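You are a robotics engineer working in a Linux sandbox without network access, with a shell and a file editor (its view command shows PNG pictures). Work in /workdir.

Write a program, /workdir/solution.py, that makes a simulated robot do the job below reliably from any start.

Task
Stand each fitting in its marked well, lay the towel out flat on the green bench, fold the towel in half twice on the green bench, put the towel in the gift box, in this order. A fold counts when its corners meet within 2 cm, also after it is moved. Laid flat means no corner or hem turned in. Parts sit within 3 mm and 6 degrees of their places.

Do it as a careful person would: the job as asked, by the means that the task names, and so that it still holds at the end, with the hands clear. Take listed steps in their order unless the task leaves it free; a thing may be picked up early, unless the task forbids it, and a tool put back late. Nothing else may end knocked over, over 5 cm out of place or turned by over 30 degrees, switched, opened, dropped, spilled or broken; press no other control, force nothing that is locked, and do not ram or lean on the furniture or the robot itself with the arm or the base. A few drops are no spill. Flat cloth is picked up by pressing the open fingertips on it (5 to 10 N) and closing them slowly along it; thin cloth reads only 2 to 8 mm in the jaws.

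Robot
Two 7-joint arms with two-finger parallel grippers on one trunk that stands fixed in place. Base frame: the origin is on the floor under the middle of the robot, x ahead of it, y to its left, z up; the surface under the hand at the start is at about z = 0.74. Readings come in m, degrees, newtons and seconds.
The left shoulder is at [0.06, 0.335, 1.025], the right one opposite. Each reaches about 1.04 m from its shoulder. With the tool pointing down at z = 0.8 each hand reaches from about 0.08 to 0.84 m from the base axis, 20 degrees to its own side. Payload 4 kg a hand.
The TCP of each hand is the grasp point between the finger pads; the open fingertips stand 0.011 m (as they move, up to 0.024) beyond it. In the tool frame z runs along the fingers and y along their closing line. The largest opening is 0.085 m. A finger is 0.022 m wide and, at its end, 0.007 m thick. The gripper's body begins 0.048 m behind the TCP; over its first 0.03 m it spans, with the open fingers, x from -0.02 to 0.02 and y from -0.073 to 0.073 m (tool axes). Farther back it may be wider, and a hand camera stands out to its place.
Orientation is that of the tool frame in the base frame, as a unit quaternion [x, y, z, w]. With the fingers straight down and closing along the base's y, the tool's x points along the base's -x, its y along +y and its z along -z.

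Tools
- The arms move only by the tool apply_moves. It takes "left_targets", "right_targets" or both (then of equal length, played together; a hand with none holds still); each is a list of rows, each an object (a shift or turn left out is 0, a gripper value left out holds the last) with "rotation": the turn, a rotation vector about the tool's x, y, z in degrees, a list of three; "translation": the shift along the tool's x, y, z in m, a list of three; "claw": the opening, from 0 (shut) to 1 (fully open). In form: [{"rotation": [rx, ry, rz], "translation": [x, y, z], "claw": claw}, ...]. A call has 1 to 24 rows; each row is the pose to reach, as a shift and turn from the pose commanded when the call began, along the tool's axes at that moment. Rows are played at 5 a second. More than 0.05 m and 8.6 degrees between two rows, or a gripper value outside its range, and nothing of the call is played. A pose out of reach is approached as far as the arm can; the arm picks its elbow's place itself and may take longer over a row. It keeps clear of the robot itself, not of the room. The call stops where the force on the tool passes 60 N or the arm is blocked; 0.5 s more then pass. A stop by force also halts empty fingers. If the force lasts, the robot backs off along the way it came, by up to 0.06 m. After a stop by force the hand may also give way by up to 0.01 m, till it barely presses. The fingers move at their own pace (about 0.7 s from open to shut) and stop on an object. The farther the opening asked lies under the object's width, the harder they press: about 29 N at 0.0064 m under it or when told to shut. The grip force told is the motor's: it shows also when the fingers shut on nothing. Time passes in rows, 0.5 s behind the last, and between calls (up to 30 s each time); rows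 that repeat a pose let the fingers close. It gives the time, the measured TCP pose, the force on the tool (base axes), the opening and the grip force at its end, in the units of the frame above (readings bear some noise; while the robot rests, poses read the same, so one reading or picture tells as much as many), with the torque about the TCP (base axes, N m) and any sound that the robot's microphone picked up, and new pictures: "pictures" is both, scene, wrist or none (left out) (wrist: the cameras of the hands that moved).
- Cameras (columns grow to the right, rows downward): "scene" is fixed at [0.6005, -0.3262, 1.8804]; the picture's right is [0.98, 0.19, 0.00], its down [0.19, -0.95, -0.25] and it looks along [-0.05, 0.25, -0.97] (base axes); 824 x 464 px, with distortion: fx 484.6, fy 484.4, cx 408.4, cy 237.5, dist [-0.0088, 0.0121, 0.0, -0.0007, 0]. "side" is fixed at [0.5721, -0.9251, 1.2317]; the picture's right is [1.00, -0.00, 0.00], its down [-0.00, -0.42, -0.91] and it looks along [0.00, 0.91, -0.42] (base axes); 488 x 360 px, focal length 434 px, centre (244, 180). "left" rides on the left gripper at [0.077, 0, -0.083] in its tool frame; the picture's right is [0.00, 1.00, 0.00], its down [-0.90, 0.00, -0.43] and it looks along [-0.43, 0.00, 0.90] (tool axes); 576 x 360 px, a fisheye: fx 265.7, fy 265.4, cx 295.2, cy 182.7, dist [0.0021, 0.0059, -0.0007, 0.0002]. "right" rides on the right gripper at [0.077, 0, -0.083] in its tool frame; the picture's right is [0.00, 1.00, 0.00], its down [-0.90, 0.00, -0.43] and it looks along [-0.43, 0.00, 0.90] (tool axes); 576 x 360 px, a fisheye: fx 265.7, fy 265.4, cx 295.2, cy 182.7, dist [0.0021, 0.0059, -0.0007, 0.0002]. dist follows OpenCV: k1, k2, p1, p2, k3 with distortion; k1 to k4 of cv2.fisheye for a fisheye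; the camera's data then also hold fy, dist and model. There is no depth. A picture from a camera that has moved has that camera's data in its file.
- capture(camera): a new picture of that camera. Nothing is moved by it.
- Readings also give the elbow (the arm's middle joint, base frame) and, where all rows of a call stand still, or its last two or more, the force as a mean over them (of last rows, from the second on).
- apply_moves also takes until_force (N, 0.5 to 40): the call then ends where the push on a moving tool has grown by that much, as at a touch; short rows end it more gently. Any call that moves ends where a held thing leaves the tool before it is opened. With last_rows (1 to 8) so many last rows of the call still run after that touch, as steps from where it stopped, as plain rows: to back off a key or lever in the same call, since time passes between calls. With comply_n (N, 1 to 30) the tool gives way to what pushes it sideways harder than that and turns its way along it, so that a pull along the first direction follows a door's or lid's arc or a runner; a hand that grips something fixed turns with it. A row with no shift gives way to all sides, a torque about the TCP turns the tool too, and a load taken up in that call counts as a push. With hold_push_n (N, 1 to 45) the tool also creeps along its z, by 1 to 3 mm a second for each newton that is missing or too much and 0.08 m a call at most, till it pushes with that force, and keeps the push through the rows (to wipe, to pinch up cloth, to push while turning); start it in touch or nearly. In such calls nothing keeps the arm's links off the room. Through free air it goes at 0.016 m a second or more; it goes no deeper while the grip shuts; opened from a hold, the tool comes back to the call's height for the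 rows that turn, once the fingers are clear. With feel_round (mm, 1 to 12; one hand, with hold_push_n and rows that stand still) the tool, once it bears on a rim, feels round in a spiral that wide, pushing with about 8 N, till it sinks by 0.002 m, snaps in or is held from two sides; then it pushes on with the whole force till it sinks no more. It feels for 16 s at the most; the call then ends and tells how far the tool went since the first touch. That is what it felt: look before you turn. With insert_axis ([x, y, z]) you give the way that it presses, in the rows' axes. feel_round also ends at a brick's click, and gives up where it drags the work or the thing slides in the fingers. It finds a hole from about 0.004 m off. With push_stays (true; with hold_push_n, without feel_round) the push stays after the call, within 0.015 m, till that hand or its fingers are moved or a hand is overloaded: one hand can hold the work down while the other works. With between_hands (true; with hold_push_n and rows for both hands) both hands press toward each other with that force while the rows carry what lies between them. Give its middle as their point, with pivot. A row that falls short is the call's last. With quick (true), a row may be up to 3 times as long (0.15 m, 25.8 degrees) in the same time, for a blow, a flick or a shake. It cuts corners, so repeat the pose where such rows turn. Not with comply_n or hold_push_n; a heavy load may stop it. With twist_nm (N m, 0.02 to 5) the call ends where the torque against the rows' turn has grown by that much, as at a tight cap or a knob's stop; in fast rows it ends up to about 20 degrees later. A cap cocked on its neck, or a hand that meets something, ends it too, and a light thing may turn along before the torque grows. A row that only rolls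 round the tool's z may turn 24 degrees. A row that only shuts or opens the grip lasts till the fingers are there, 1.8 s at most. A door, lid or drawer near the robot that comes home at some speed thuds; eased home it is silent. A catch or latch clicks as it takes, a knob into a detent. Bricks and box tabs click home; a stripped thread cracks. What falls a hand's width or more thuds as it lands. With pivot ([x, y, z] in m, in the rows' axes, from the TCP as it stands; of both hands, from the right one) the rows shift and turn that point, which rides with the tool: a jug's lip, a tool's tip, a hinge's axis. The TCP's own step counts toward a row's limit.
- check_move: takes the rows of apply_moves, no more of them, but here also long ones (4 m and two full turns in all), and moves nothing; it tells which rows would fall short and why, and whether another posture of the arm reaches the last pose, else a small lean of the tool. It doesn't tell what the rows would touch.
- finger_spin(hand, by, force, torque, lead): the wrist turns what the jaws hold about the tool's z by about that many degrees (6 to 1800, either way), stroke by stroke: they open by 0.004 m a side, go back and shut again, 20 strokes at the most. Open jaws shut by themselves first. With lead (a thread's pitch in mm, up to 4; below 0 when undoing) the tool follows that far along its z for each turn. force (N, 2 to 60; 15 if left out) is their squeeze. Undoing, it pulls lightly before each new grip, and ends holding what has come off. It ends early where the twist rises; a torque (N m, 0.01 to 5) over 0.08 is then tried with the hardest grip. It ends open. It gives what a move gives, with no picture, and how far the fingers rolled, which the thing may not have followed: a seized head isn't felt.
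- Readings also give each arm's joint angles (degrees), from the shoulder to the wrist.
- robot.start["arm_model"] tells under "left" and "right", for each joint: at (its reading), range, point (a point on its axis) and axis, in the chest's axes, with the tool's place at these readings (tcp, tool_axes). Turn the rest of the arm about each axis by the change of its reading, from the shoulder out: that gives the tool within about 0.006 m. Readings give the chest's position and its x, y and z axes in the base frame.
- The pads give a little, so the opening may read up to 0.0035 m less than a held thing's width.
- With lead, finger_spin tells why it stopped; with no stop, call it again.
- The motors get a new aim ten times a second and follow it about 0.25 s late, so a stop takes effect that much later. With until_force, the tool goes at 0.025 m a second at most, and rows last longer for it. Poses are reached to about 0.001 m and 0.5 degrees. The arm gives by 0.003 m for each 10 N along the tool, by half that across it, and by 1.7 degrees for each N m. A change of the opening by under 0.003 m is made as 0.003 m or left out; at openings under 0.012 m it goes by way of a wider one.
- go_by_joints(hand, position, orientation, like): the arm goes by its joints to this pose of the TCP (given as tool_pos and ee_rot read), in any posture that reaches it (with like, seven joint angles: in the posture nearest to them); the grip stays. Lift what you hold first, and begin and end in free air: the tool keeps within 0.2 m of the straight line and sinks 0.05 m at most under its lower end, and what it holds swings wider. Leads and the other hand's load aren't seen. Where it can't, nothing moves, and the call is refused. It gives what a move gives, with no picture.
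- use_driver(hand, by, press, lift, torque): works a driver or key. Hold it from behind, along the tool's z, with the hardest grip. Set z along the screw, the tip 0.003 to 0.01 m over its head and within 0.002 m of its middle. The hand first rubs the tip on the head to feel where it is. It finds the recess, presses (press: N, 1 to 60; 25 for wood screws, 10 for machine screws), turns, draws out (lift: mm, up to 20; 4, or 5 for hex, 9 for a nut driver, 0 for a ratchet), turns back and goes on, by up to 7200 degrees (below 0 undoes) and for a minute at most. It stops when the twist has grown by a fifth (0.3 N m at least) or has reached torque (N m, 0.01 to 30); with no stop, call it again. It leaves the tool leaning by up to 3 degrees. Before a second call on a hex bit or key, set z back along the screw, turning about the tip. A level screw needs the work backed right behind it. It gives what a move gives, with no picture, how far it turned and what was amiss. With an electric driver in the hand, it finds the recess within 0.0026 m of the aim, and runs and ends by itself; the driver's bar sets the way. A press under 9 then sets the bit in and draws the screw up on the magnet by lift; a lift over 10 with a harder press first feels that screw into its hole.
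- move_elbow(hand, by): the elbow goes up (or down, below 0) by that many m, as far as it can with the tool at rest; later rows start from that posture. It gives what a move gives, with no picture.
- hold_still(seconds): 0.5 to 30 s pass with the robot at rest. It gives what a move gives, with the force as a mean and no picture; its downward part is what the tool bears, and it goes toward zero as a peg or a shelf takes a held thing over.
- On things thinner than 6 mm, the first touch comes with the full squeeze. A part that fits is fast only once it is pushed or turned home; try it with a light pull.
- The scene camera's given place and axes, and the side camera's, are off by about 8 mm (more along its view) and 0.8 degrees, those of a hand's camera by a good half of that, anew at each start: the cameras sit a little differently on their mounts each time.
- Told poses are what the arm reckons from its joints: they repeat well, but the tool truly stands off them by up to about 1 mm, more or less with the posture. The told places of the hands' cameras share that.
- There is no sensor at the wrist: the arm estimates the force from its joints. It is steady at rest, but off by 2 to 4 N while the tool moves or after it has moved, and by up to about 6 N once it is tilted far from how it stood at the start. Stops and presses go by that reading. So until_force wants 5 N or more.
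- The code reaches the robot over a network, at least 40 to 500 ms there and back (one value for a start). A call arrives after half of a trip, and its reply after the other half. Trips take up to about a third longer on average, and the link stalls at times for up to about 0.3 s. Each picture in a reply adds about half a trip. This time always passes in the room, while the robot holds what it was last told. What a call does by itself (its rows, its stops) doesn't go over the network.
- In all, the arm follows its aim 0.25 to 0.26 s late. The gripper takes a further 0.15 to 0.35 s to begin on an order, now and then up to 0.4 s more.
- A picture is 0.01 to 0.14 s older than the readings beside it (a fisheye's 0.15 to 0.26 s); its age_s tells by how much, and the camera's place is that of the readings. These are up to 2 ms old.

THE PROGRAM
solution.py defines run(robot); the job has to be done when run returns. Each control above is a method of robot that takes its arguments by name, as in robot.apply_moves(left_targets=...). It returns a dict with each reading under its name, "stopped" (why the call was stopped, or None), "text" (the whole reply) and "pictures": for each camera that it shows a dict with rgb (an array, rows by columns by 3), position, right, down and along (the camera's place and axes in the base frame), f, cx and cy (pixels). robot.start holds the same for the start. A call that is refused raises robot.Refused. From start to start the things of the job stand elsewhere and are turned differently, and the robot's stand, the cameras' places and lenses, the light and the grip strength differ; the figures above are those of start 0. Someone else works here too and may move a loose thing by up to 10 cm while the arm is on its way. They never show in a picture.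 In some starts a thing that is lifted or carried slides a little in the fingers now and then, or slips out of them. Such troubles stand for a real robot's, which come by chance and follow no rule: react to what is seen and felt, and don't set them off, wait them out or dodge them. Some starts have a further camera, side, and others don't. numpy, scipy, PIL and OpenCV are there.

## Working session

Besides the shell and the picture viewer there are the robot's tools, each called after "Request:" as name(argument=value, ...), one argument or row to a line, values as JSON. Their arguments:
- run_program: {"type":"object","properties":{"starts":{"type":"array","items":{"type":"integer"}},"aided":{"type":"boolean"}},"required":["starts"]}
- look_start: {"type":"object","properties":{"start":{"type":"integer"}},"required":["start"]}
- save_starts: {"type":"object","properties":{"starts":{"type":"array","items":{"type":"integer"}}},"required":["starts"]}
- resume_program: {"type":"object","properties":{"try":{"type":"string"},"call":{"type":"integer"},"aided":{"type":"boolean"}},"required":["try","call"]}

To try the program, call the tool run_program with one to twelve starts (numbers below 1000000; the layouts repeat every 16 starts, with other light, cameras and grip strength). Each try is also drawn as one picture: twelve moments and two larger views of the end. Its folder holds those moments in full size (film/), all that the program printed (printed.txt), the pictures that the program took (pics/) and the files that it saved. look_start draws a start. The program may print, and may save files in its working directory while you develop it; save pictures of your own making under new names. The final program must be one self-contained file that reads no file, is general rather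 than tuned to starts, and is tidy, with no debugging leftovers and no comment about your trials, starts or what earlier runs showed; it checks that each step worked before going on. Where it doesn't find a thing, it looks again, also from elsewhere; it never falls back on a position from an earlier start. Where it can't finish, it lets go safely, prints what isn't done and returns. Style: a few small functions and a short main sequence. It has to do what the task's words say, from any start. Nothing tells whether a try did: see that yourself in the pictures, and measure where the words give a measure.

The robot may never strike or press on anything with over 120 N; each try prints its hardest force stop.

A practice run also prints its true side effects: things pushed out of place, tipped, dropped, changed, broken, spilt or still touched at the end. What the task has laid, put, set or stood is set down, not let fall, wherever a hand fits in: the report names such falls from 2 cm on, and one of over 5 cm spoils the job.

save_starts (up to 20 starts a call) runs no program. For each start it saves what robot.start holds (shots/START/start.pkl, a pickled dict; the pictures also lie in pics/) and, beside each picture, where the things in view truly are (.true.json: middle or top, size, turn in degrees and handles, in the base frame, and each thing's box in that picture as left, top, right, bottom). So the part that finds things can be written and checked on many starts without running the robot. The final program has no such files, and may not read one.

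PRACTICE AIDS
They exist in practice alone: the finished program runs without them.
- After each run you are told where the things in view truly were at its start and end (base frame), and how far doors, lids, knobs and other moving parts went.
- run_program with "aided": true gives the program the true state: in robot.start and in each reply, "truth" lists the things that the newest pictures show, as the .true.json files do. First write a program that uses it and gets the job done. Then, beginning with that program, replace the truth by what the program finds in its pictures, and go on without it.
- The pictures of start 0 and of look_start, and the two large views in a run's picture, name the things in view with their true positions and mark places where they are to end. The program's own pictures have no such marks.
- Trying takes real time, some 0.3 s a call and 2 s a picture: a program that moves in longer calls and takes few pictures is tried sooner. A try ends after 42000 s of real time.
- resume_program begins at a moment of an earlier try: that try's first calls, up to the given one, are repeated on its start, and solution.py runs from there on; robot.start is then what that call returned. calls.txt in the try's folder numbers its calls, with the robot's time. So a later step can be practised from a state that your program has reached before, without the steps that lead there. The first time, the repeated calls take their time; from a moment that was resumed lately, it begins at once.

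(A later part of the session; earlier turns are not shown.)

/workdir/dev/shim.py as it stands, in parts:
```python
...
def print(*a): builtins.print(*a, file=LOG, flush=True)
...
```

```bash
cd /workdir/runs; python3 /tmp/g1.py 021_*; for s in 55 60; do echo == $s; awk '/^STATE flat/{p=1} /^STATE fold1/{p=0} p' 021_start$s/log.txt | cut -c1-260; done
```

```text
021_start52 flat len near 387 far 394 wid r 271 l 273 skew -6 -13
    f1 over r -15 l   4  out r   6 l  -9  z [15. 13. 12.  4.] moved [[3.0, 1.0], [-4.0, 0.0]]
    fold2  lat -18  -6  -8  len   4   8  -1  z  0  1  8 13 max 18
    laid   lat -21  -5  -2  len  13  15  10  z  0  2  6 11 max 25
    end    lat -21  -7  -2  len  12  12   7  z  0  0  6 10 max 24
    deep   lat -22  -7  -2  len  12  12   8  z  0  0  6 10 max 25
021_start53 flat len near 390 far 396 wid r 273 l 268 skew -1 -7
    f1 over r  -6 l  10  out r  11 l -18  z [ 3. 12. 15.  3.] moved [[3.0, -2.0], [0.0, -6.0]]
    fold2  lat  -5  -2 -13  len  10  -6  -9  z  0  8 14 20 max 21
    laid   lat -11   0  -6  len  15  -4  -5  z  0  4 12 20 max 22
    end    lat -12  -2  -3  len   9  -4  -8  z  0  4 16 22 max 19
    deep   lat -10  -3  -5  len   5   4  -3  z  0  3 38 43 max 11
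021_start55 flat len near 398 far 390 wid r 273 l 271 skew -5 3
    f1 over r  -8 l   6  out r   7 l -15  z [12. 14. 14.  3.] moved [[4.0, -2.0], [-3.0, 0.0]]
    fold2  lat  -7  -9 -12  len   6   0  -9  z  0  0  6 15 max 16
    laid   lat  -8  -4   0  len  21  16   9  z  2  0  9 23 max 22
    end    lat  -8  -4   0  len  20  16   8  z  2  0  9 23 max 22
    deep   lat  -8  -4   0  len  21  16   8  z  2  0  9 23 max 22
021_start57 flat len near 390 far 395 wid r 267 l 276 skew 13 9
    f1 over r  -6 l   4  out r   9 l -13  z [ 3. 10.  8.  3.] moved [[6.0, -1.0], [-4.0, 1.0]]
    fold2  lat  -6  -4  -4  len   8   2  -8  z  0  6 19 25 max 16
    laid   lat  -9  -2   3  len  17  16   2  z  0  3 10 26 max 19
    end    lat -10  -3   3  len  16  15   1  z  0  3 10 26 max 20
    deep   lat  -8  -1   3  len  10  10   0  z  0  2 10 30 max 15
021_start60 flat len near 398 far 389 wid r 266 l 268 skew -14 -5
    f1 over r -10 l   6  out r  -2 l -10  z [ 3. 19.  9.  4.] moved [[2.0, 0.0], [-1.0, 2.0]]
    fold2  lat  -9  -3  -6  len  -1 -15 -21  z  0 11 14 20 max 22
    laid   lat -21   5   5  len  -3 -12 -19  z  0  5 13 24 max 31
    end    lat -19   7   6  len  -2 -11 -17  z  0  4 15 26 max 29
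    deep   lat -19   6   4  len   0  -3  -8  z  0  4 22 33 max 25
021_start61 flat len near 391 far 396 wid r 271 l 266 skew 9 4
    f1 over r -10 l   1  out r  11 l -13  z [ 7. 15. 13.  3.] moved [[1.0, -1.0], [1.0, -1.0]]
    fold2  lat -10  -6  -6  len   9  -7 -14  z  0  4  9 21 max 23
    laid   lat -11  -3   0  len  16   5  -4  z  0  3 11 24 max 23
    end    lat -11  -4  -1  len   8   4  -6  z  0  2 18 27 max 17
    deep   lat -10  -4  -2  len   5   4  -8  z  0  1 24 51 max 15
021_start62 flat len near 398 far 389 wid r 271 l 277 skew -3 6
    f1 over r  -6 l   5  out r   5 l -11  z [ 4. 19. 15.  5.] moved [[4.0, 1.0], [-4.0, 0.0]]
    fold2  lat  -4  -4  -7  len   5   2  -7  z  0  7 13 20 max 12
    laid   lat   2   5   1  len   3   0  -6  z  0  7 12 21 max  9
    end    lat   1   4   0  len   3   0  -6  z  0  7 12 21 max  9
    deep   lat   1   4   0  len   3   0  -6  z  0  7 12 21 max  9
== 55
STATE flat 207
FOLD1 [[0.4092 0.4747]
 [0.4124 0.0813]] [[0.6787 0.4739]
 [0.6848 0.0829]] {'left': array([0.4096, 0.4247]), 'right': array([0.412 , 0.1313])} {'left': array([0.6796, 0.4129]), 'right': array([0.6842, 0.1219])}
208 407s(7) travel<pinch L 0.4199 0.4249 0.8721 h-89 t0 r4 w40.4 F-2,0,1  
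209 408s(3) pinch<scoop L 0.4196 0.4249 0.7983 h-89 t0 r4 w40.4 F-0,1,0  
210 411s(10) pinch<scoop L 0.4213 0.4248 0.7656 h-89 t0 r4 w40.4 F0,0,2 !9 (left hand): the force on the tool changed by as much as w 
      T [[.41 .079 .745] [.683 .084 .752] [.678 .474 .743] [.407 .476 .743]] 1.0 0.752
211 415s(33) travel<pinch R 0.4221 0.1221 0.8728 h-89 t-20 r4 w39.6 F0,-0,-1  
212 417s(12) pinch<scoop R 0.4219 0.1238 0.7966 h-89 t-20 r4 w39.6 F0,-2,-0  
213 419s(17) pinch<scoop R 0.4226 0.1234 0.7666 h-89 t-20 r4 w40.0 F1,-0,1 !8 (right hand): the force on the tool changed by as much as  
      T [[.411 .079 .745] [.683 .084 .752] [.678 .474 .743] [.407 .476 .743]] 0.99 0.752
214 424s(73) pinch<scoop L 0.4382 0.4251 0.7665 h-89 t-0 r5 w6.4 F-1,2,6 R 0.4398 0.1268 0.7679 h-89 t-20 r5 w5.6 F-3,-1,6  
      T [[.423 .088 .752] [.681 .084 .752] [.675 .475 .743] [.412 .456 .743]] 0.92 0.759
215 425s(21) pinch<scoop L 0.4406 0.4252 0.7718 h-89 t0 r-0 w6.0 F0,1,0 R 0.4423 0.1245 0.7714 h-90 t-20 r-0 w5.6 F-0,-0,-0  
      T [[.428 .085 .759] [.681 .084 .752] [.675 .475 .744] [.414 .457 .747]] 0.91 0.765
216 0s(5) snap<fold_over  PIC
217 0s(4) snap<fold_over  PIC
218 430s(96) carry<fold_over L 0.6341 0.4122 0.7814 h-89 t0 r15 w5.6 F-2,3,2 R 0.6400 0.1156 0.7807 h-89 t-20 r15 w5.6 F-0,-2,-0  
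      T [[.636 .073 .765] [.687 .082 .753] [.675 .474 .743] [.615 .448 .755]] 0.51 0.774
219 0s(3) snap<fold_over  PIC
      T [[.636 .073 .765] [.687 .082 .753] [.675 .474 .744] [.615 .448 .755]] 0.51 0.774
220 0s(4) snap<fold_over  PIC
      T [[.635 .073 .765] [.687 .083 .753] [.675 .474 .744] [.615 .448 .755]] 0.51 0.774
221 432s(28) fold_over<fold_lengthwise L 0.6338 0.4122 0.7812 h-89 t0 r15 w39.6 F-2,3,2 R 0.6397 0.1157 0.7807 h-89 t-20 r15 w39.6 F0,-2,-0  
      T [[.668 .076 .767] [.687 .083 .753] [.675 .474 .744] [.659 .455 .783]] 0.51 0.783
222 0s(4) snap<fold_over  PIC
      T [[.668 .077 .767] [.687 .083 .753] [.675 .474 .744] [.659 .455 .783]] 0.51 0.783
223 0s(4) snap<fold_over  PIC
224 435s(35) fold_over<fold_lengthwise L 0.6938 0.4121 0.8516 h-89 t0 r15 w39.6 F-1,1,1 R 0.6987 0.1158 0.8511 h-89 t-20 r15 w39.6 F-0,-1,-1  
      T [[.679 .075 .754] [.687 .082 .752] [.675 .474 .743] [.681 .459 .754]] 0.51 0.762
225 440s(13) travel<park R 0.4148 -0.3593 1.0709 h-0 t10 r0 w85.2 F1,-2,-1  
226 444s(12) travel<look_at L 0.4470 0.2831 1.0514 h-8 t25 r0 w85.2 F-0,3,-0  
227 444s(4) look<look_at L 0.4473 0.2829 1.0513 h-8 t25 r0 w85.2 F-0,3,-0  PIC
228 446s(5) travel<look_at L 0.3211 0.2852 1.0515 h-10 t25 r-0 w85.2 F0,2,1  
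229 447s(4) look<look_at L 0.3214 0.2851 1.0514 h-10 t25 r-0 w85.2 F0,2,1  PIC
OUTLINE area 0.506 c [0.6148 0.2758] ang 0 size [0.1359 0.3979] [([0.552, 0.074], 85, 1), ([0.682, 0.077], 80, 0), ([0.683, 0.462], 96, 0), ([0.548, 0.479], 89, 1)]
230 0s(3) snap<fold_and_box  PIC
231 0s(1) snap<fold_and_box  PIC
== 60
STATE flat 252
FOLD1 [[ 0.3853  0.3692]
 [ 0.4071 -0.0217]] [[ 0.6499  0.3762]
 [ 0.671  -0.0061]] {'left': array([0.3881, 0.3192]), 'right': array([0.4043, 0.0282])} {'left': array([0.653 , 0.3213]), 'right': array([0.6685, 0.0388])}
253 452s(6) travel<pinch L 0.3977 0.3194 0.8729 h-87 t0 r4 w40.0 F0,1,1  
254 453s(3) pinch<scoop L 0.3985 0.3197 0.7979 h-87 t0 r4 w40.0 F1,0,1  
255 456s(9) pinch<scoop L 0.3993 0.3199 0.7663 h-87 t0 r4 w40.0 F-1,0,3 !9 (left hand): the force on the tool changed by as much as w 
256 459s(23) travel<pinch R 0.4150 0.0249 0.8726 h-87 t-10 r4 w40.4 F-0,2,1  
257 461s(10) pinch<scoop R 0.4143 0.0244 0.7979 h-87 t-10 r4 w40.4 F-1,2,0  
258 463s(14) pinch<scoop R 0.4155 0.0248 0.7657 h-87 t-10 r4 w40.4 F-1,1,1 !9 (right hand): the force on the tool changed by as much as  
      T [[.407 -.024 .743] [.673 -.01 .743] [.652 .378 .744] [.384 .373 .743]] 0.98 0.749
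259 466s(22) pinch<scoop L 0.4160 0.3203 0.7665 h-87 t-0 r5 w5.6 F-1,1,4 R 0.4331 0.0274 0.7673 h-87 t-10 r5 w6.0 F-4,3,7  
      T [[.417 -.014 .75] [.673 -.01 .743] [.648 .38 .744] [.389 .355 .743]] 0.91 0.759
260 467s(7) pinch<scoop L 0.4192 0.3206 0.7718 h-87 t0 r-0 w5.6 F-0,1,-2 R 0.4351 0.0268 0.7711 h-87 t-10 r0 w6.0 F-2,2,0  
      T [[.419 -.015 .755] [.673 -.01 .743] [.648 .38 .744] [.391 .355 .746]] 0.91 0.763
261 0s(2) snap<fold_over  PIC
      T [[.42 -.016 .755] [.673 -.01 .743] [.648 .38 .744] [.391 .355 .746]] 0.9 0.763
262 0s(2) snap<fold_over  PIC
      T [[.419 -.015 .755] [.673 -.01 .743] [.648 .38 .744] [.391 .355 .746]] 0.91 0.763
263 472s(33) carry<fold_over L 0.6073 0.3188 0.7825 h-87 t-0 r15 w5.6 F-1,-0,-0 R 0.6234 0.0340 0.7807 h-87 t-10 r15 w6.0 F-2,0,1  
      T [[.614 -.01 .761] [.675 -.01 .743] [.651 .38 .744] [.592 .364 .759]] 0.52 0.773
264 0s(2) snap<fold_over  PIC
      T [[.614 -.01 .76] [.675 -.01 .743] [.651 .38 .744] [.592 .364 .759]] 0.52 0.773
265 0s(2) snap<fold_over  PIC
266 474s(9) fold_over<fold_lengthwise L 0.6071 0.3189 0.7824 h-87 t-0 r15 w40.4 F0,0,-1 R 0.6232 0.0340 0.7806 h-87 t-10 r15 w40.0 F-2,-0,1  
      T [[.653 -.008 .77] [.675 -.01 .743] [.651 .38 .744] [.628 .364 .787]] 0.52 0.787
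267 0s(2) snap<fold_over  PIC
268 0s(1) snap<fold_over  PIC
      T [[.653 -.008 .77] [.675 -.01 .743] [.651 .38 .744] [.627 .364 .787]] 0.52 0.787
269 477s(13) fold_over<fold_lengthwise L 0.6670 0.3231 0.8523 h-87 t0 r15 w40.4 F-1,0,-1 R 0.6829 0.0368 0.8511 h-87 t-10 r15 w40.0 F-2,2,0  
      T [[.665 -.008 .759] [.675 -.01 .743] [.651 .38 .744] [.657 .37 .749]] 0.52 0.761
270 481s(7) travel<park R 0.4141 -0.3604 1.0705 h-0 t10 r0 w85.3 F-0,2,-0  
271 484s(7) travel<look_at L 0.4355 0.1958 1.0527 h-20 t25 r-0 w84.8 F-0,-1,-0  
272 485s(3) look<look_at L 0.4353 0.1962 1.0532 h-20 t25 r-0 w84.8 F0,0,-1  PIC
273 486s(2) travel<look_at L 0.3604 0.1773 1.0571 h-27 t15 r0 w84.8 F1,0,-0  
274 487s(2) look<look_at L 0.3607 0.1772 1.0571 h-27 t15 r0 w84.8 F1,0,-0  PIC
OUTLINE area 0.494 c [0.5942 0.1838] ang 2 size [0.1342 0.3924] [([0.542, -0.021], 83, 1), ([0.673, -0.01], 89, 1), ([0.658, 0.377], 96, 1), ([0.521, 0.386], 82, 1)]
275 0s(2) snap<fold_and_box  PIC
276 0s(1) snap<fold_and_box  PIC
```

```bash
cd /workdir/runs; cat > /tmp/g2.py <<'E'
import sys,re,numpy as np
np.set_printoptions(suppress=True,linewidth=200)
def T(l): return np.array([float(x) for x in re.findall(r'-?\d*\.\d+|-?\d+\.',l.split(']]')[0])]).reshape(4,3)
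for d in sys.argv[1:]:
    L=open(d+'/log.txt').read().split('\n'); on=False; last=None; f=None
    for l in L:
        if l.startswith('      T'): last=T(l)
        if l.startswith('STATE flat'):
            on=True; f=last; near=np.argsort(f[:,0])[:2]; far=np.argsort(f[:,0])[2:]
            two,three=near[np.argsort(f[near,1])]; b,t=far[np.argsort(f[far,1])]
            print(d,'ids',two,b,t,three)
        if l.startswith('STATE fold1'): on=False
        if on and l.startswith('      T'): print('     R',((last[two]-f[two])*1e3).round(),'L',((last[three]-f[three])*1e3).round(), 'goalR',((f[b]-f[two])*1e3).round(), 'goalL',((f[t]-f[three])*1e3).round())
        if on and re.match(r'\d+ ',l) and ' L ' in l and ' R ' in l: print('  ',l[:170])
E
python3 /tmp/g2.py 021_start{52,53,57,61,62}
```

```text
021_start52 ids 2 3 0 1
   392 697s(42) pinch<scoop L 0.3584 0.3176 0.7666 h-89 t-0 r5 w4.3 F-3,-2,7 R 0.3605 0.0324 0.7665 h-89 t-0 r5 w5.5 F-1,-1,9  
     R [16. 19. 15.] L [  6. -17.  -2.] goalR [271.   6.  12.] goalL [273.  13.  -1.]
   393 698s(12) pinch<scoop L 0.3603 0.3182 0.7722 h-89 t-0 r-0 w4.3 F0,-2,-0 R 0.3632 0.0322 0.7709 h-89 t0 r-0 w5.5 F1,-1,1  
     R [18. 18. 21.] L [  7. -15.   5.] goalR [271.   6.  12.] goalL [273.  13.  -1.]
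     R [18. 17. 21.] L [  7. -16.   4.] goalR [271.   6.  12.] goalL [273.  13.  -1.]
     R [17. 17. 21.] L [  7. -16.   4.] goalR [271.   6.  12.] goalL [273.  13.  -1.]
   396 703s(64) carry<fold_over L 0.5547 0.3216 0.7818 h-89 t0 r15 w4.3 F1,-3,0 R 0.5602 0.0280 0.7803 h-89 t0 r14 w5.3 F2,1,2  
     R [233.  10.  38.] L [209.  -8.  11.] goalR [271.   6.  12.] goalL [273.  13.  -1.]
   399 705s(16) fold_over<fold_lengthwise L 0.5546 0.3221 0.7819 h-89 t0 r15 w40.3 F1,-1,0 R 0.5609 0.0275 0.7814 h-89 t0 r15 w40.1 F1,0,1  
     R [259.   1.  10.] L [255.   0.  35.] goalR [271.   6.  12.] goalL [273.  13.  -1.]
   402 708s(21) fold_over<fold_lengthwise L 0.6143 0.3234 0.8523 h-89 t0 r15 w40.3 F2,0,-2 R 0.6206 0.0281 0.8511 h-89 t0 r15 w40.3 F2,-1,-1  
     R [259.   1.  10.] L [273.   4.   7.] goalR [271.   6.  12.] goalL [273.  13.  -1.]
021_start53 ids 2 3 0 1
     R [0. 0. 0.] L [-1.  0.  1.] goalR [273.   1.   0.] goalL [268.   7.  -1.]
     R [0. 0. 0.] L [-1.  0.  0.] goalR [273.   1.   0.] goalL [268.   7.  -1.]
   304 726s(32) pinch<scoop L 0.3641 0.3204 0.7666 h-90 t0 r5 w6.4 F-4,3,8 R 0.3621 0.0374 0.7674 h-90 t-0 r5 w3.6 F-4,-1,6  
     R [ 4. 17.  0.] L [  3. -22.  -1.] goalR [273.   1.   0.] goalL [268.   7.  -1.]
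   305 727s(12) pinch<scoop L 0.3673 0.3208 0.7720 h-90 t-0 r-0 w5.9 F-1,2,2 R 0.3651 0.0368 0.7714 h-90 t0 r-0 w3.6 F-0,-1,2  
     R [ 4. 16.  1.] L [  6. -22.   4.] goalR [273.   1.   0.] goalL [268.   7.  -1.]
     R [ 4. 16.  1.] L [  6. -21.   4.] goalR [273.   1.   0.] goalL [268.   7.  -1.]
   308 733s(40) carry<fold_over L 0.5566 0.3168 0.7814 h-90 t-0 r14 w5.9 F1,-0,1 R 0.5612 0.0274 0.7823 h-90 t0 r15 w3.1 F-2,3,-1  
     R [208.   3.  11.] L [200. -26.  10.] goalR [273.   1.   0.] goalL [268.   7.  -1.]
   311 737s(24) fold_over<fold_lengthwise L 0.5561 0.3188 0.7814 h-90 t-0 r15 w40.0 F1,3,1 R 0.5606 0.0249 0.7811 h-90 t0 r15 w40.0 F-1,-1,-1  
     R [258. -11.  33.] L [232. -28.  46.] goalR [273.   1.   0.] goalL [268.   7.  -1.]
   314 742s(24) fold_over<fold_lengthwise L 0.6159 0.3194 0.8512 h-90 t-0 r15 w40.0 F1,2,-1 R 0.6208 0.0249 0.8500 h-90 t0 r15 w40.0 F-1,-1,-1  
     R [270. -12.   9.] L [278. -17.  11.] goalR [273.   1.   0.] goalL [268.   7.  -1.]
021_start57 ids 0 1 2 3
     R [0. 0. 0.] L [0. 0. 2.] goalR [267. -13.   0.] goalL [276.  -9.  -1.]
   435 835s(37) pinch<scoop L 0.3662 0.3756 0.7671 h-92 t-0 r5 w4.8 F-5,-1,8 R 0.3551 0.0933 0.7662 h-93 t-1 r4 w4.8 F-3,-0,8  
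     R [ 4. 16.  0.] L [  6. -18.  19.] goalR [267. -13.   0.] goalL [276.  -9.  -1.]
   436 836s(14) pinch<scoop L 0.3691 0.3761 0.7734 h-92 t0 r0 w4.8 F-1,-2,2 R 0.3579 0.0918 0.7706 h-92 t1 r0 w4.8 F-1,0,-1  
     R [ 6. 11.  5.] L [ 10. -17.  28.] goalR [267. -13.   0.] goalL [276.  -9.  -1.]
   439 841s(64) carry<fold_over L 0.5627 0.3564 0.7837 h-93 t0 r14 w4.8 F-2,-3,2 R 0.5517 0.0687 0.7812 h-92 t0 r15 w4.8 F-1,2,2  
     R [210. -16.  13.] L [207. -38.  38.] goalR [267. -13.   0.] goalL [276.  -9.  -1.]
   442 843s(18) fold_over<fold_lengthwise L 0.5621 0.3580 0.7827 h-92 t0 r15 w40.0 F-0,-1,1 R 0.5505 0.0676 0.7800 h-92 t0 r15 w40.8 F0,-1,2  
     R [244. -16.  38.] L [259. -27.  38.] goalR [267. -13.   0.] goalL [276.  -9.  -1.]
     R [243. -16.  38.] L [259. -27.  38.] goalR [267. -13.   0.] goalL [276.  -9.  -1.]
   445 847s(25) fold_over<fold_lengthwise L 0.6221 0.3557 0.8534 h-92 t0 r15 w40.0 F-2,-0,-1 R 0.6099 0.0645 0.8504 h-92 t0 r15 w40.8 F-0,-1,0  
     R [267. -23.   7.] L [276. -21.   4.] goalR [267. -13.   0.] goalL [276.  -9.  -1.]
021_start61 ids 0 1 2 3
   339 684s(26) pinch<scoop L 0.3700 0.3758 0.7665 h-92 t-0 r4 w4.9 F-1,0,8 R 0.3594 0.0910 0.7662 h-91 t-0 r5 w4.9 F-3,0,8  
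     R [ 7. 12.  4.] L [  4. -15.  -4.] goalR [271.  -9.   3.] goalL [266.  -4.  -4.]
   340 685s(11) pinch<scoop L 0.3720 0.3758 0.7726 h-92 t0 r0 w4.9 F0,0,0 R 0.3624 0.0893 0.7694 h-92 t0 r-0 w4.9 F2,1,-3  
     R [8. 9. 8.] L [  6. -15.   1.] goalR [271.  -9.   3.] goalL [266.  -4.  -4.]
     R [8. 9. 7.] L [  6. -15.   1.] goalR [271.  -9.   3.] goalL [266.  -4.  -4.]
     R [8. 9. 8.] L [  6. -15.   1.] goalR [271.  -9.   3.] goalL [266.  -4.  -4.]
   343 691s(63) carry<fold_over L 0.5620 0.3601 0.7818 h-92 t-0 r15 w4.9 F-0,-1,0 R 0.5539 0.0716 0.7781 h-92 t0 r15 w4.9 F2,1,1  
     R [210. -13.  15.] L [203. -28.   8.] goalR [271.  -9.   3.] goalL [266.  -4.  -4.]
   346 694s(26) fold_over<fold_lengthwise L 0.5618 0.3599 0.7817 h-92 t-0 r15 w39.7 F-0,-0,0 R 0.5538 0.0715 0.7781 h-92 t0 r15 w40.5 F1,0,1  
     R [249. -18.  28.] L [245. -23.  37.] goalR [271.  -9.   3.] goalL [266.  -4.  -4.]
   349 698s(23) fold_over<fold_lengthwise L 0.6216 0.3587 0.8528 h-92 t-0 r15 w39.7 F-0,1,-0 R 0.6133 0.0690 0.8478 h-92 t0 r15 w40.8 F1,-1,-2  
     R [262. -21.  12.] L [268. -18.   6.] goalR [271.  -9.   3.] goalL [266.  -4.  -4.]
021_start62 ids 1 0 3 2
     R [0. 0. 0.] L [ 0. -1.  0.] goalR [271.   3.   1.] goalL [277.  -6.   2.]
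   296 573s(38) pinch<scoop L 0.4343 0.3200 0.7664 h-90 t-0 r5 w5.6 F-2,-2,6 R 0.4377 0.0233 0.7670 h-89 t-10 r5 w4.3 F-1,-0,6  
     R [ 4. 19.  0.] L [11. -9.  4.] goalR [271.   3.   1.] goalL [277.  -6.   2.]
   297 574s(13) pinch<scoop L 0.4365 0.3203 0.7717 h-90 t0 r0 w5.6 F-0,0,1 R 0.4396 0.0218 0.7714 h-90 t-10 r0 w4.3 F1,-1,0  
     R [ 7. 17.  1.] L [12. -9. 10.] goalR [271.   3.   1.] goalL [277.  -6.   2.]
     R [ 8. 17.  1.] L [12. -9. 10.] goalR [271.   3.   1.] goalL [277.  -6.   2.]
   300 580s(60) carry<fold_over L 0.6347 0.3080 0.7822 h-90 t0 r15 w5.6 F-1,-1,1 R 0.6351 0.0173 0.7811 h-90 t-10 r15 w4.0 F0,-1,1  
     R [207.  11.  11.] L [219. -19.  16.] goalR [271.   3.   1.] goalL [277.  -6.   2.]
   303 582s(16) fold_over<fold_lengthwise L 0.6343 0.3081 0.7820 h-90 t0 r15 w40.3 F-0,-1,1 R 0.6349 0.0173 0.7812 h-90 t-10 r15 w40.0 F0,-1,1  
     R [244.   4.  40.] L [254. -18.  36.] goalR [271.   3.   1.] goalL [277.  -6.   2.]
   306 586s(18) fold_over<fold_lengthwise L 0.6940 0.3089 0.8523 h-90 t0 r15 w40.3 F0,-1,1 R 0.6949 0.0172 0.8509 h-90 t-10 r15 w40.0 F0,0,-0  
     R [269.  -1.  16.] L [278. -17.  12.] goalR [271.   3.   1.] goalL [277.  -6.   2.]
```

```bash
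cd /workdir/runs; ls 021_start55/v | grep -E '^2(1|2|3)'; ls 021_start60/v | grep -E '^2(6|7)'; cat ../dev/mont.py | head -30
```

```text
216_scene.json
216_scene.png
217_side.json
217_side.png
219_scene.json
219_scene.png
220_side.json
220_side.png
222_scene.json
222_scene.png
223_side.json
223_side.png
227_left.json
227_left.png
229_left.json
229_left.png
230_scene.json
230_scene.png
231_side.json
231_side.png
238_scene.json
238_scene.png
239_side.json
239_side.png
261_scene.json
261_scene.png
262_side.json
262_side.png
264_scene.json
264_scene.png
265_side.json
265_side.png
267_scene.json
267_scene.png
268_side.json
268_side.png
272_left.json
272_left.png
274_left.json
274_left.png
275_scene.json
275_scene.png
276_side.json
276_side.png
import sys,cv2,numpy as np,os
# usage: mont.py out cols scale files...
out,cols,sc=sys.argv[1],int(sys.argv[2]),float(sys.argv[3])
ims=[]
for f in sys.argv[4:]:
    i=cv2.imread(f); i=cv2.resize(i,None,fx=sc,fy=sc,interpolation=cv2.INTER_CUBIC if sc>1 else cv2.INTER_AREA)
    cv2.putText(i,os.path.basename(f)[:-4],(3,14),0,0.45,(255,255,255),1); ims.append(i)
h=max(i.shape[0] for i in ims); w=max(i.shape[1] for i in ims)
M=np.zeros((h*((len(ims)+cols-1)//cols),w*cols,3),np.uint8)
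for k,i in enumerate(ims): M[k//cols*h:k//cols*h+i.shape[0],k%cols*w:k%cols*w+i.shape[1]]=i
cv2.imwrite(out,M)
```

```bash
cd /workdir/runs; for s in 55 52 53; do echo == $s; awk '/^STATE fold2/{p=1} p' 021_start$s/log.txt | grep -v ' snap<' | cut -c1-200; done
```

```text
== 55
STATE fold2 253
254 480s(4) travel<park L 0.3400 0.3598 1.1039 h-0 t-0 r-0 w85.2 F-0,0,1  
255 483s(7) travel<look_at R 0.4457 -0.1228 0.9926 h29 t25 r0 w85.2 F-0,-1,-1  
256 485s(4) look<look_at R 0.4464 -0.1223 0.9924 h29 t25 r0 w85.2 F-1,-1,-1  PIC
score 0.46
BOX [ 0.4957 -0.098   0.167 ] [ 0.4947 -0.0951  0.167 ]
257 487s(5) travel<pinch R 0.6143 0.1108 0.8718 h1 t10 r9 w80.4 F-1,-2,0  
258 489s(3) pinch<scoop R 0.6156 0.1092 0.7981 h1 t10 r9 w80.4 F-0,-2,-1  
259 492s(12) pinch<scoop R 0.6166 0.1101 0.7618 h1 t10 r9 w80.4 F-1,-1,2 !10 (right hand): the force on the tool changed by as much as 
260 495s(39) pinch<scoop R 0.6199 0.1405 0.7728 h1 t11 r19 w14.0 F0,-5,11  
      T [[.668 .11 .748] [.674 .109 .744] [.684 .134 .799] [.67 .109 .767]] 0.21 0.805
261 496s(15) pinch<scoop R 0.6176 0.1500 0.7790 h1 t10 r0 w12.8 F1,-1,8  
      T [[.663 .115 .776] [.675 .115 .772] [.678 .166 .812] [.663 .121 .792]] 0.2 0.812
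      T [[.663 .115 .776] [.675 .115 .772] [.678 .167 .812] [.663 .121 .792]] 0.2 0.812
      T [[.663 .115 .775] [.675 .115 .772] [.678 .166 .812] [.663 .121 .792]] 0.2 0.812
264 502s(70) carry<lay R 0.6536 -0.0555 0.9570 h-88 t-3 r9 w12.0 F0,-2,-1  
      T [[.623 -.098 .933] [.631 -.113 .925] [.673 -.126 .962] [.629 -.107 .953]] 0.09 0.992
265 504s(14) carry<lay R 0.6540 -0.0582 0.9571 h-89 t-3 r9 w12.0 F1,-1,-2  
      T [[.623 -.1 .932] [.63 -.115 .925] [.671 -.129 .961] [.628 -.109 .952]] 0.09 0.992
      T [[.623 -.1 .932] [.63 -.115 .924] [.671 -.129 .961] [.628 -.109 .952]] 0.09 0.992
268 508s(62) carry<lay R 0.4565 -0.0567 0.7873 h-90 t-0 r0 w12.0 F3,-3,2  
      T [[.422 -.1 .77] [.432 -.118 .757] [.472 -.122 .808] [.429 -.107 .79]] 0.22 0.819
      T [[.422 -.1 .77] [.432 -.118 .758] [.471 -.122 .807] [.429 -.107 .79]] 0.22 0.819
      T [[.422 -.1 .77] [.432 -.118 .758] [.471 -.122 .808] [.429 -.107 .79]] 0.21 0.819
271 509s(23) box_towel<fold_and_box R 0.4302 -0.0575 0.7859 h-90 t-0 r-0 w65.2 F0,-2,-1  
      T [[.408 -.12 .747] [.429 -.128 .749] [.42 -.128 .77] [.413 -.124 .756]] 0.25 0.786
272 511s(5) lift<box_towel R 0.4302 -0.0571 0.8767 h-90 t-0 r-0 w65.2 F0,-2,-0  
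273 514s(7) travel<square_up R 0.5978 -0.0616 0.8696 h0 t-0 r-0 w60.4 F-0,-1,-0  
274 515s(3) square_up<box_towel R 0.5977 -0.0606 0.8166 h-0 t0 r0 w60.4 F-0,-1,0  
LAID
277 518s(19) square_up<box_towel R 0.5978 -0.0613 0.7734 h-0 t-0 r-0 w60.4 F0,-0,4  
      T [[.408 -.12 .747] [.429 -.128 .749] [.421 -.129 .769] [.413 -.124 .756]] 0.26 0.786
278 522s(68) square_up<box_towel R 0.5709 -0.0614 0.7716 h0 t-0 r-0 w60.8 F-3,-1,6  
      T [[.405 -.121 .747] [.426 -.129 .749] [.418 -.129 .77] [.41 -.125 .756]] 0.23 0.785
279 523s(18) lift<square_up R 0.5712 -0.0622 0.8584 h0 t0 r0 w60.0 F0,-0,-1  
      T [[.406 -.121 .747] [.426 -.129 .749] [.418 -.129 .77] [.41 -.125 .756]] 0.25 0.785
280 525s(6) travel<look_at R 0.4464 -0.1217 0.9916 h29 t25 r-0 w85.2 F1,-2,-1  
281 526s(3) look<look_at R 0.4461 -0.1216 0.9918 h29 t25 r-0 w85.2 F1,-2,-1  PIC
score 0.45
BOX [ 0.4937 -0.0981  0.167 ] [ 0.4947 -0.0951  0.167 ]
282 527s(3) travel<look_at R 0.4470 -0.1207 0.9617 h29 t25 r0 w85.2 F-0,-0,-0  
283 528s(3) look<look_at R 0.4470 -0.1209 0.9620 h29 t25 r0 w85.2 F-0,-0,-0  PIC
284 529s(3) travel<look_at R 0.3521 -0.1258 0.9626 h36 t25 r-0 w85.2 F1,-2,-2  
285 530s(3) look<look_at R 0.3529 -0.1258 0.9621 h36 t25 r0 w85.2 F1,-2,-1  PIC
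OUTLINE area 0.263 c [ 0.4964 -0.0448] ang -83 size [0.1456 0.192 ] [([0.407, -0.131], 84, 1), ([0.603, -0.106], 86, 1), ([0.591, 0.027], 71, 0), ([0.393, 0.017], 88, 1)]
RESULT True
286 533s(8) travel R 0.5972 -0.0623 0.8722 h0 t-0 r-0 w60.0 F0,-2,-0  
287 534s(3)  R 0.5982 -0.0614 0.8155 h0 t-0 r-0 w60.0 F1,-2,1  
288 537s(23)  R 0.5983 -0.0608 0.7711 h0 t0 r0 w60.4 F-0,-1,1  
289 542s(92)  R 0.5635 -0.0611 0.7712 h-0 t0 r0 w60.0 F-0,-3,0  
      T [[.405 -.121 .747] [.426 -.129 .749] [.418 -.129 .77] [.41 -.125 .756]] 0.21 0.802
290 544s(23) lift R 0.5646 -0.0606 0.8602 h-0 t0 r0 w60.0 F1,-1,0  
291 545s(4) look R 0.5648 -0.0608 0.8602 h-0 t0 r0 w60.0 F1,-1,0  PIC
292 0s(2) mark  PIC
MARK deep
293 0s(2) snap  PIC
294 0s(1) snap  PIC
== 52
STATE fold2 430
431 754s(5) travel<park L 0.3396 0.3604 1.1037 h0 t-0 r-0 w84.7 F1,-3,0  
432 756s(6) go_by_joints<set_posture L 0.3399 0.3606 1.1033 h0 t-0 r0 w84.7 F1,-1,0  
433 758s(6) travel<look_at R 0.3918 -0.2142 0.9925 h20 t25 r0 w85.2 F0,-2,2  
434 759s(4) look<look_at R 0.3920 -0.2142 0.9925 h20 t25 r0 w85.2 F0,-1,2  PIC
score 0.50
BOX [ 0.444  -0.1955 -0.1943] [ 0.445  -0.1945 -0.1943]
435 762s(7) travel<pinch R 0.5382 -0.0018 0.8724 h-0 t0 r9 w79.9 F0,0,1  
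436 763s(4) pinch<scoop R 0.5383 -0.0026 0.7980 h-1 t-0 r9 w79.9 F1,-1,0  
437 766s(18) pinch<scoop R 0.5386 -0.0016 0.7602 h-1 t0 r9 w80.4 F1,-1,2 !10 (right hand): the force on the tool changed by as much as 
      T [[.601 -.016 .761] [.603 -.026 .756] [.591 -.021 .749] [.609 -.017 .748]] 0.26 0.778
438 770s(62) pinch<scoop R 0.5426 0.0291 0.7734 h-0 t0 r19 w13.9 F1,-3,12  
      T [[.602 .033 .809] [.597 .001 .776] [.584 .011 .769] [.588 -.009 .748]] 0.22 0.809
439 772s(17) pinch<scoop R 0.5402 0.0381 0.7797 h-1 t-0 r1 w13.7 F2,2,7  
      T [[.597 .058 .812] [.596 .014 .787] [.584 .021 .779] [.59 -.004 .767]] 0.21 0.812
      T [[.597 .059 .812] [.596 .014 .787] [.584 .021 .779] [.59 -.004 .767]] 0.21 0.812
442 778s(79) carry<lay R 0.6088 -0.1564 0.9593 h-90 t1 r-0 w12.5 F1,-1,-0  
      T [[.649 -.21 .984] [.592 -.216 .961] [.599 -.204 .954] [.573 -.212 .928]] 0.08 0.985
      T [[.647 -.212 .984] [.592 -.216 .961] [.599 -.204 .954] [.573 -.212 .929]] 0.08 0.985
      T [[.648 -.211 .984] [.592 -.216 .961] [.599 -.204 .954] [.573 -.212 .928]] 0.07 0.985
445 782s(61) carry<lay R 0.4066 -0.1567 0.7877 h-90 t-0 r0 w12.7 F5,-0,5  
      T [[.453 -.201 .814] [.386 -.214 .789] [.394 -.204 .782] [.37 -.212 .755]] 0.21 0.815
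448 783s(23) box_towel<fold_and_box R 0.3809 -0.1568 0.7861 h-90 t-0 r0 w65.3 F1,-1,0  
      T [[.351 -.222 .759] [.346 -.218 .755] [.35 -.207 .749] [.362 -.228 .748]] 0.25 0.787
449 785s(12) lift<box_towel R 0.3810 -0.1570 0.8766 h-90 t-0 r0 w65.3 F-0,-2,-1  
      T [[.352 -.226 .76] [.347 -.223 .755] [.349 -.207 .751] [.362 -.228 .749]] 0.26 0.78
450 788s(10) travel<square_up R 0.5479 -0.1607 0.8700 h-0 t-0 r-0 w60.5 F0,-1,-2  
451 790s(3) square_up<box_towel R 0.5479 -0.1607 0.8161 h-0 t-0 r0 w60.5 F0,0,1  
LAID
454 793s(16) square_up<box_towel R 0.5491 -0.1614 0.7726 h-0 t0 r0 w60.5 F3,-1,3  
      T [[.355 -.227 .76] [.347 -.223 .756] [.349 -.207 .751] [.362 -.228 .749]] 0.27 0.774
455 797s(48) square_up<box_towel R 0.5214 -0.1622 0.7690 h-0 t-0 r-0 w60.5 F0,-0,2  
      T [[.331 -.226 .759] [.326 -.221 .756] [.326 -.207 .749] [.338 -.228 .749]] 0.25 0.777
456 798s(10) lift<square_up R 0.5212 -0.1622 0.8600 h-0 t0 r-0 w60.5 F4,0,2  
      T [[.331 -.226 .759] [.326 -.221 .755] [.326 -.207 .749] [.338 -.228 .749]] 0.26 0.776
457 800s(5) travel<look_at R 0.3934 -0.2133 0.9918 h20 t25 r-0 w85.2 F2,0,1  
458 801s(3) look<look_at R 0.3934 -0.2133 0.9919 h20 t25 r0 w85.2 F2,0,1  PIC
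score 0.44
BOX [ 0.444  -0.1955 -0.1943] [ 0.445  -0.1945 -0.1943]
459 802s(3) travel<look_at R 0.3940 -0.2128 0.9614 h20 t25 r-0 w85.2 F0,-1,2  
460 803s(3) look<look_at R 0.3940 -0.2128 0.9616 h20 t25 r-0 w85.2 F0,-0,2  PIC
461 804s(3) travel<look_at R 0.3327 -0.2012 0.9687 h26 t15 r-0 w85.2 F2,-0,2  
462 805s(3) look<look_at R 0.3329 -0.2013 0.9686 h26 t15 r0 w85.2 F2,-0,2  PIC
OUTLINE area 0.269 c [ 0.4188 -0.1523] ang -89 size [0.1459 0.1964] [([0.321, -0.228], 87, 1), ([0.525, -0.221], 86, 1), ([0.511, -0.076], 89, 1), ([0.318, -0.08], 89, 1)]
RESULT True
463 807s(5) travel R 0.5492 -0.1602 0.8694 h-0 t-0 r-0 w60.5 F2,1,0  
464 808s(3)  R 0.5470 -0.1626 0.8162 h0 t0 r-0 w60.5 F2,-1,1  
465 811s(6)  R 0.5486 -0.1613 0.7719 h-0 t-0 r0 w60.5 F2,-1,0  
466 816s(49)  R 0.5157 -0.1610 0.7710 h-0 t0 r-0 w60.5 F1,-0,1  
      T [[.33 -.226 .759] [.326 -.221 .755] [.326 -.206 .749] [.338 -.228 .749]] 0.24 0.784
467 817s(5) lift R 0.5149 -0.1610 0.8609 h-0 t0 r-0 w60.5 F1,-1,-0  
468 818s(4) look R 0.5150 -0.1610 0.8609 h-0 t0 r-0 w60.5 F1,-1,-0  PIC
469 0s(2) mark  PIC
MARK deep
470 0s(2) snap  PIC
471 0s(1) snap  PIC
== 53
STATE fold2 342
343 801s(6) travel<park L 0.3397 0.3603 1.1027 h-0 t-0 r-0 w85.1 F1,1,0  
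344 804s(6) go_by_joints<set_posture L 0.3397 0.3594 1.1034 h-0 t-0 r0 w85.1 F-0,3,0  
345 806s(6) travel<look_at R 0.2951 -0.2192 0.9920 h26 t25 r-0 w85.1 F-1,0,-2  
346 807s(4) look<look_at R 0.2956 -0.2191 0.9918 h25 t25 r0 w85.1 F-0,-0,-2  PIC
score 0.47
BOX [ 0.3467 -0.1958 -0.0896] [ 0.3457 -0.1948 -0.0896]
347 812s(10) travel<pinch R 0.5416 0.0039 0.8749 h-0 t0 r9 w80.4 F-0,-2,-0  
348 814s(5) pinch<scoop R 0.5410 0.0041 0.7976 h-0 t0 r9 w80.4 F0,1,-1  
349 817s(13) pinch<scoop R 0.5424 0.0037 0.7605 h-0 t-0 r9 w80.4 F-1,-1,0 !10 (right hand): the force on the tool changed by as much as 
350 820s(40) pinch<scoop R 0.5453 0.0345 0.7731 h-1 t1 r19 w12.9 F-2,-5,14  
      T [[.599 .035 .8] [.609 .018 .786] [.586 .002 .747] [.591 .004 .743]] 0.22 0.802
351 822s(23) pinch<scoop R 0.5452 0.0439 0.7782 h-0 t-0 r-0 w12.3 F2,-3,8  
      T [[.598 .054 .803] [.609 .037 .798] [.592 .01 .761] [.594 .008 .753]] 0.21 0.805
      T [[.598 .055 .803] [.609 .038 .798] [.591 .01 .761] [.594 .008 .753]] 0.21 0.805
354 830s(74) carry<lay R 0.5081 -0.1575 0.9586 h-90 t0 r-1 w11.5 F-2,-1,-1  
      T [[.524 -.214 .979] [.513 -.227 .971] [.479 -.207 .948] [.48 -.214 .931]] 0.08 0.982
      T [[.524 -.215 .979] [.513 -.227 .971] [.479 -.207 .948] [.48 -.213 .931]] 0.08 0.982
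      T [[.524 -.214 .979] [.513 -.227 .971] [.479 -.207 .948] [.48 -.214 .931]] 0.08 0.982
357 835s(61) carry<lay R 0.3123 -0.1546 0.7864 h-90 t6 r-8 w11.5 F2,-0,2  
      T [[.333 -.209 .811] [.319 -.222 .806] [.279 -.202 .784] [.277 -.21 .769]] 0.21 0.811
360 839s(27) box_towel<fold_and_box R 0.2859 -0.1548 0.7838 h-90 t6 r-8 w65.2 F1,-2,1  
      T [[.261 -.218 .767] [.26 -.224 .759] [.241 -.213 .751] [.256 -.225 .747]] 0.25 0.782
361 841s(12) lift<box_towel R 0.2855 -0.1555 0.8740 h-90 t6 r-8 w65.2 F-1,-0,-2  
      T [[.261 -.219 .767] [.26 -.225 .759] [.241 -.214 .751] [.256 -.225 .747]] 0.25 0.781
362 845s(10) travel<square_up R 0.4487 -0.1604 0.8705 h0 t-0 r0 w60.5 F-1,0,-3  
363 846s(4) square_up<box_towel R 0.4484 -0.1627 0.8160 h-0 t-0 r0 w60.5 F-1,-2,1  
LAID
366 851s(18) square_up<box_towel R 0.4492 -0.1617 0.7724 h-0 t0 r-0 w60.5 F0,-2,2  
      T [[.265 -.223 .767] [.26 -.225 .759] [.241 -.214 .751] [.256 -.225 .747]] 0.26 0.782
367 855s(44) square_up<box_towel R 0.4213 -0.1614 0.7708 h0 t-0 r-0 w60.5 F-3,0,5  
      T [[.243 -.222 .769] [.238 -.223 .763] [.226 -.213 .751] [.235 -.225 .747]] 0.25 0.779
368 857s(10) lift<square_up R 0.4226 -0.1615 0.8601 h0 t-0 r0 w60.5 F-0,1,-1  
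      T [[.243 -.222 .769] [.239 -.223 .763] [.226 -.213 .751] [.235 -.225 .747]] 0.26 0.779
369 860s(4) travel<look_at R 0.2950 -0.2182 0.9914 h26 t25 r0 w85.1 F-1,-2,-1  
370 861s(3) look<look_at R 0.2950 -0.2181 0.9913 h26 t25 r0 w85.1 F-1,-2,-1  PIC
score 0.41
BOX [ 0.3467 -0.1958 -0.0896] [ 0.3457 -0.1948 -0.0896]
371 863s(3) travel<look_at R 0.3335 -0.2017 0.9680 h25 t15 r0 w85.1 F0,1,-0  
372 864s(3) look<look_at R 0.3330 -0.2018 0.9682 h25 t15 r0 w85.1 F0,1,-1  PIC
373 866s(3) travel<look_at R 0.2350 -0.2041 0.9675 h36 t15 r-0 w85.1 F-1,-1,-2  
374 867s(3) look<look_at R 0.2355 -0.2034 0.9674 h36 t15 r-0 w85.1 F0,-0,-3  PIC
OUTLINE area 0.274 c [ 0.3255 -0.1523] ang -89 size [0.1446 0.2008] [([0.225, -0.224], 93, 1), ([0.431, -0.226], 82, 1), ([0.425, -0.077], 88, 1), ([0.225, -0.078], 82, 1)]
RESULT True
375 871s(7) travel R 0.4492 -0.1620 0.8728 h-0 t0 r0 w60.5 F-0,-1,-4  
376 872s(3)  R 0.4480 -0.1616 0.8161 h-0 t-0 r0 w60.5 F-1,-0,0  
377 875s(6)  R 0.4494 -0.1612 0.7710 h0 t-0 r-0 w60.5 F2,-2,-1  
378 881s(51)  R 0.4157 -0.1613 0.7706 h-0 t-0 r-0 w60.5 F-0,-2,-2  
      T [[.234 -.218 .79] [.227 -.22 .785] [.226 -.213 .75] [.231 -.223 .747]] 0.24 0.79
379 883s(10) lift R 0.4158 -0.1609 0.8597 h-0 t-0 r-0 w60.5 F-1,-1,-0  
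380 884s(4) look R 0.4159 -0.1609 0.8598 h-0 t-0 r0 w60.5 F-0,-1,-0  PIC
381 0s(3) mark  PIC
MARK deep
382 0s(3) snap  PIC
383 0s(2) snap  PIC
```

```bash
cd /workdir/runs; python3 ../dev/mont.py /tmp/o.png 3 1.0 021_start55/v/{263_side,267_side,270_side,283_right,291_right,276_side}.png; python3 - <<'E'
import cv2
print(cv2.imread('/tmp/o.png').shape)
E
```

```text
(720, 1728, 3)
```

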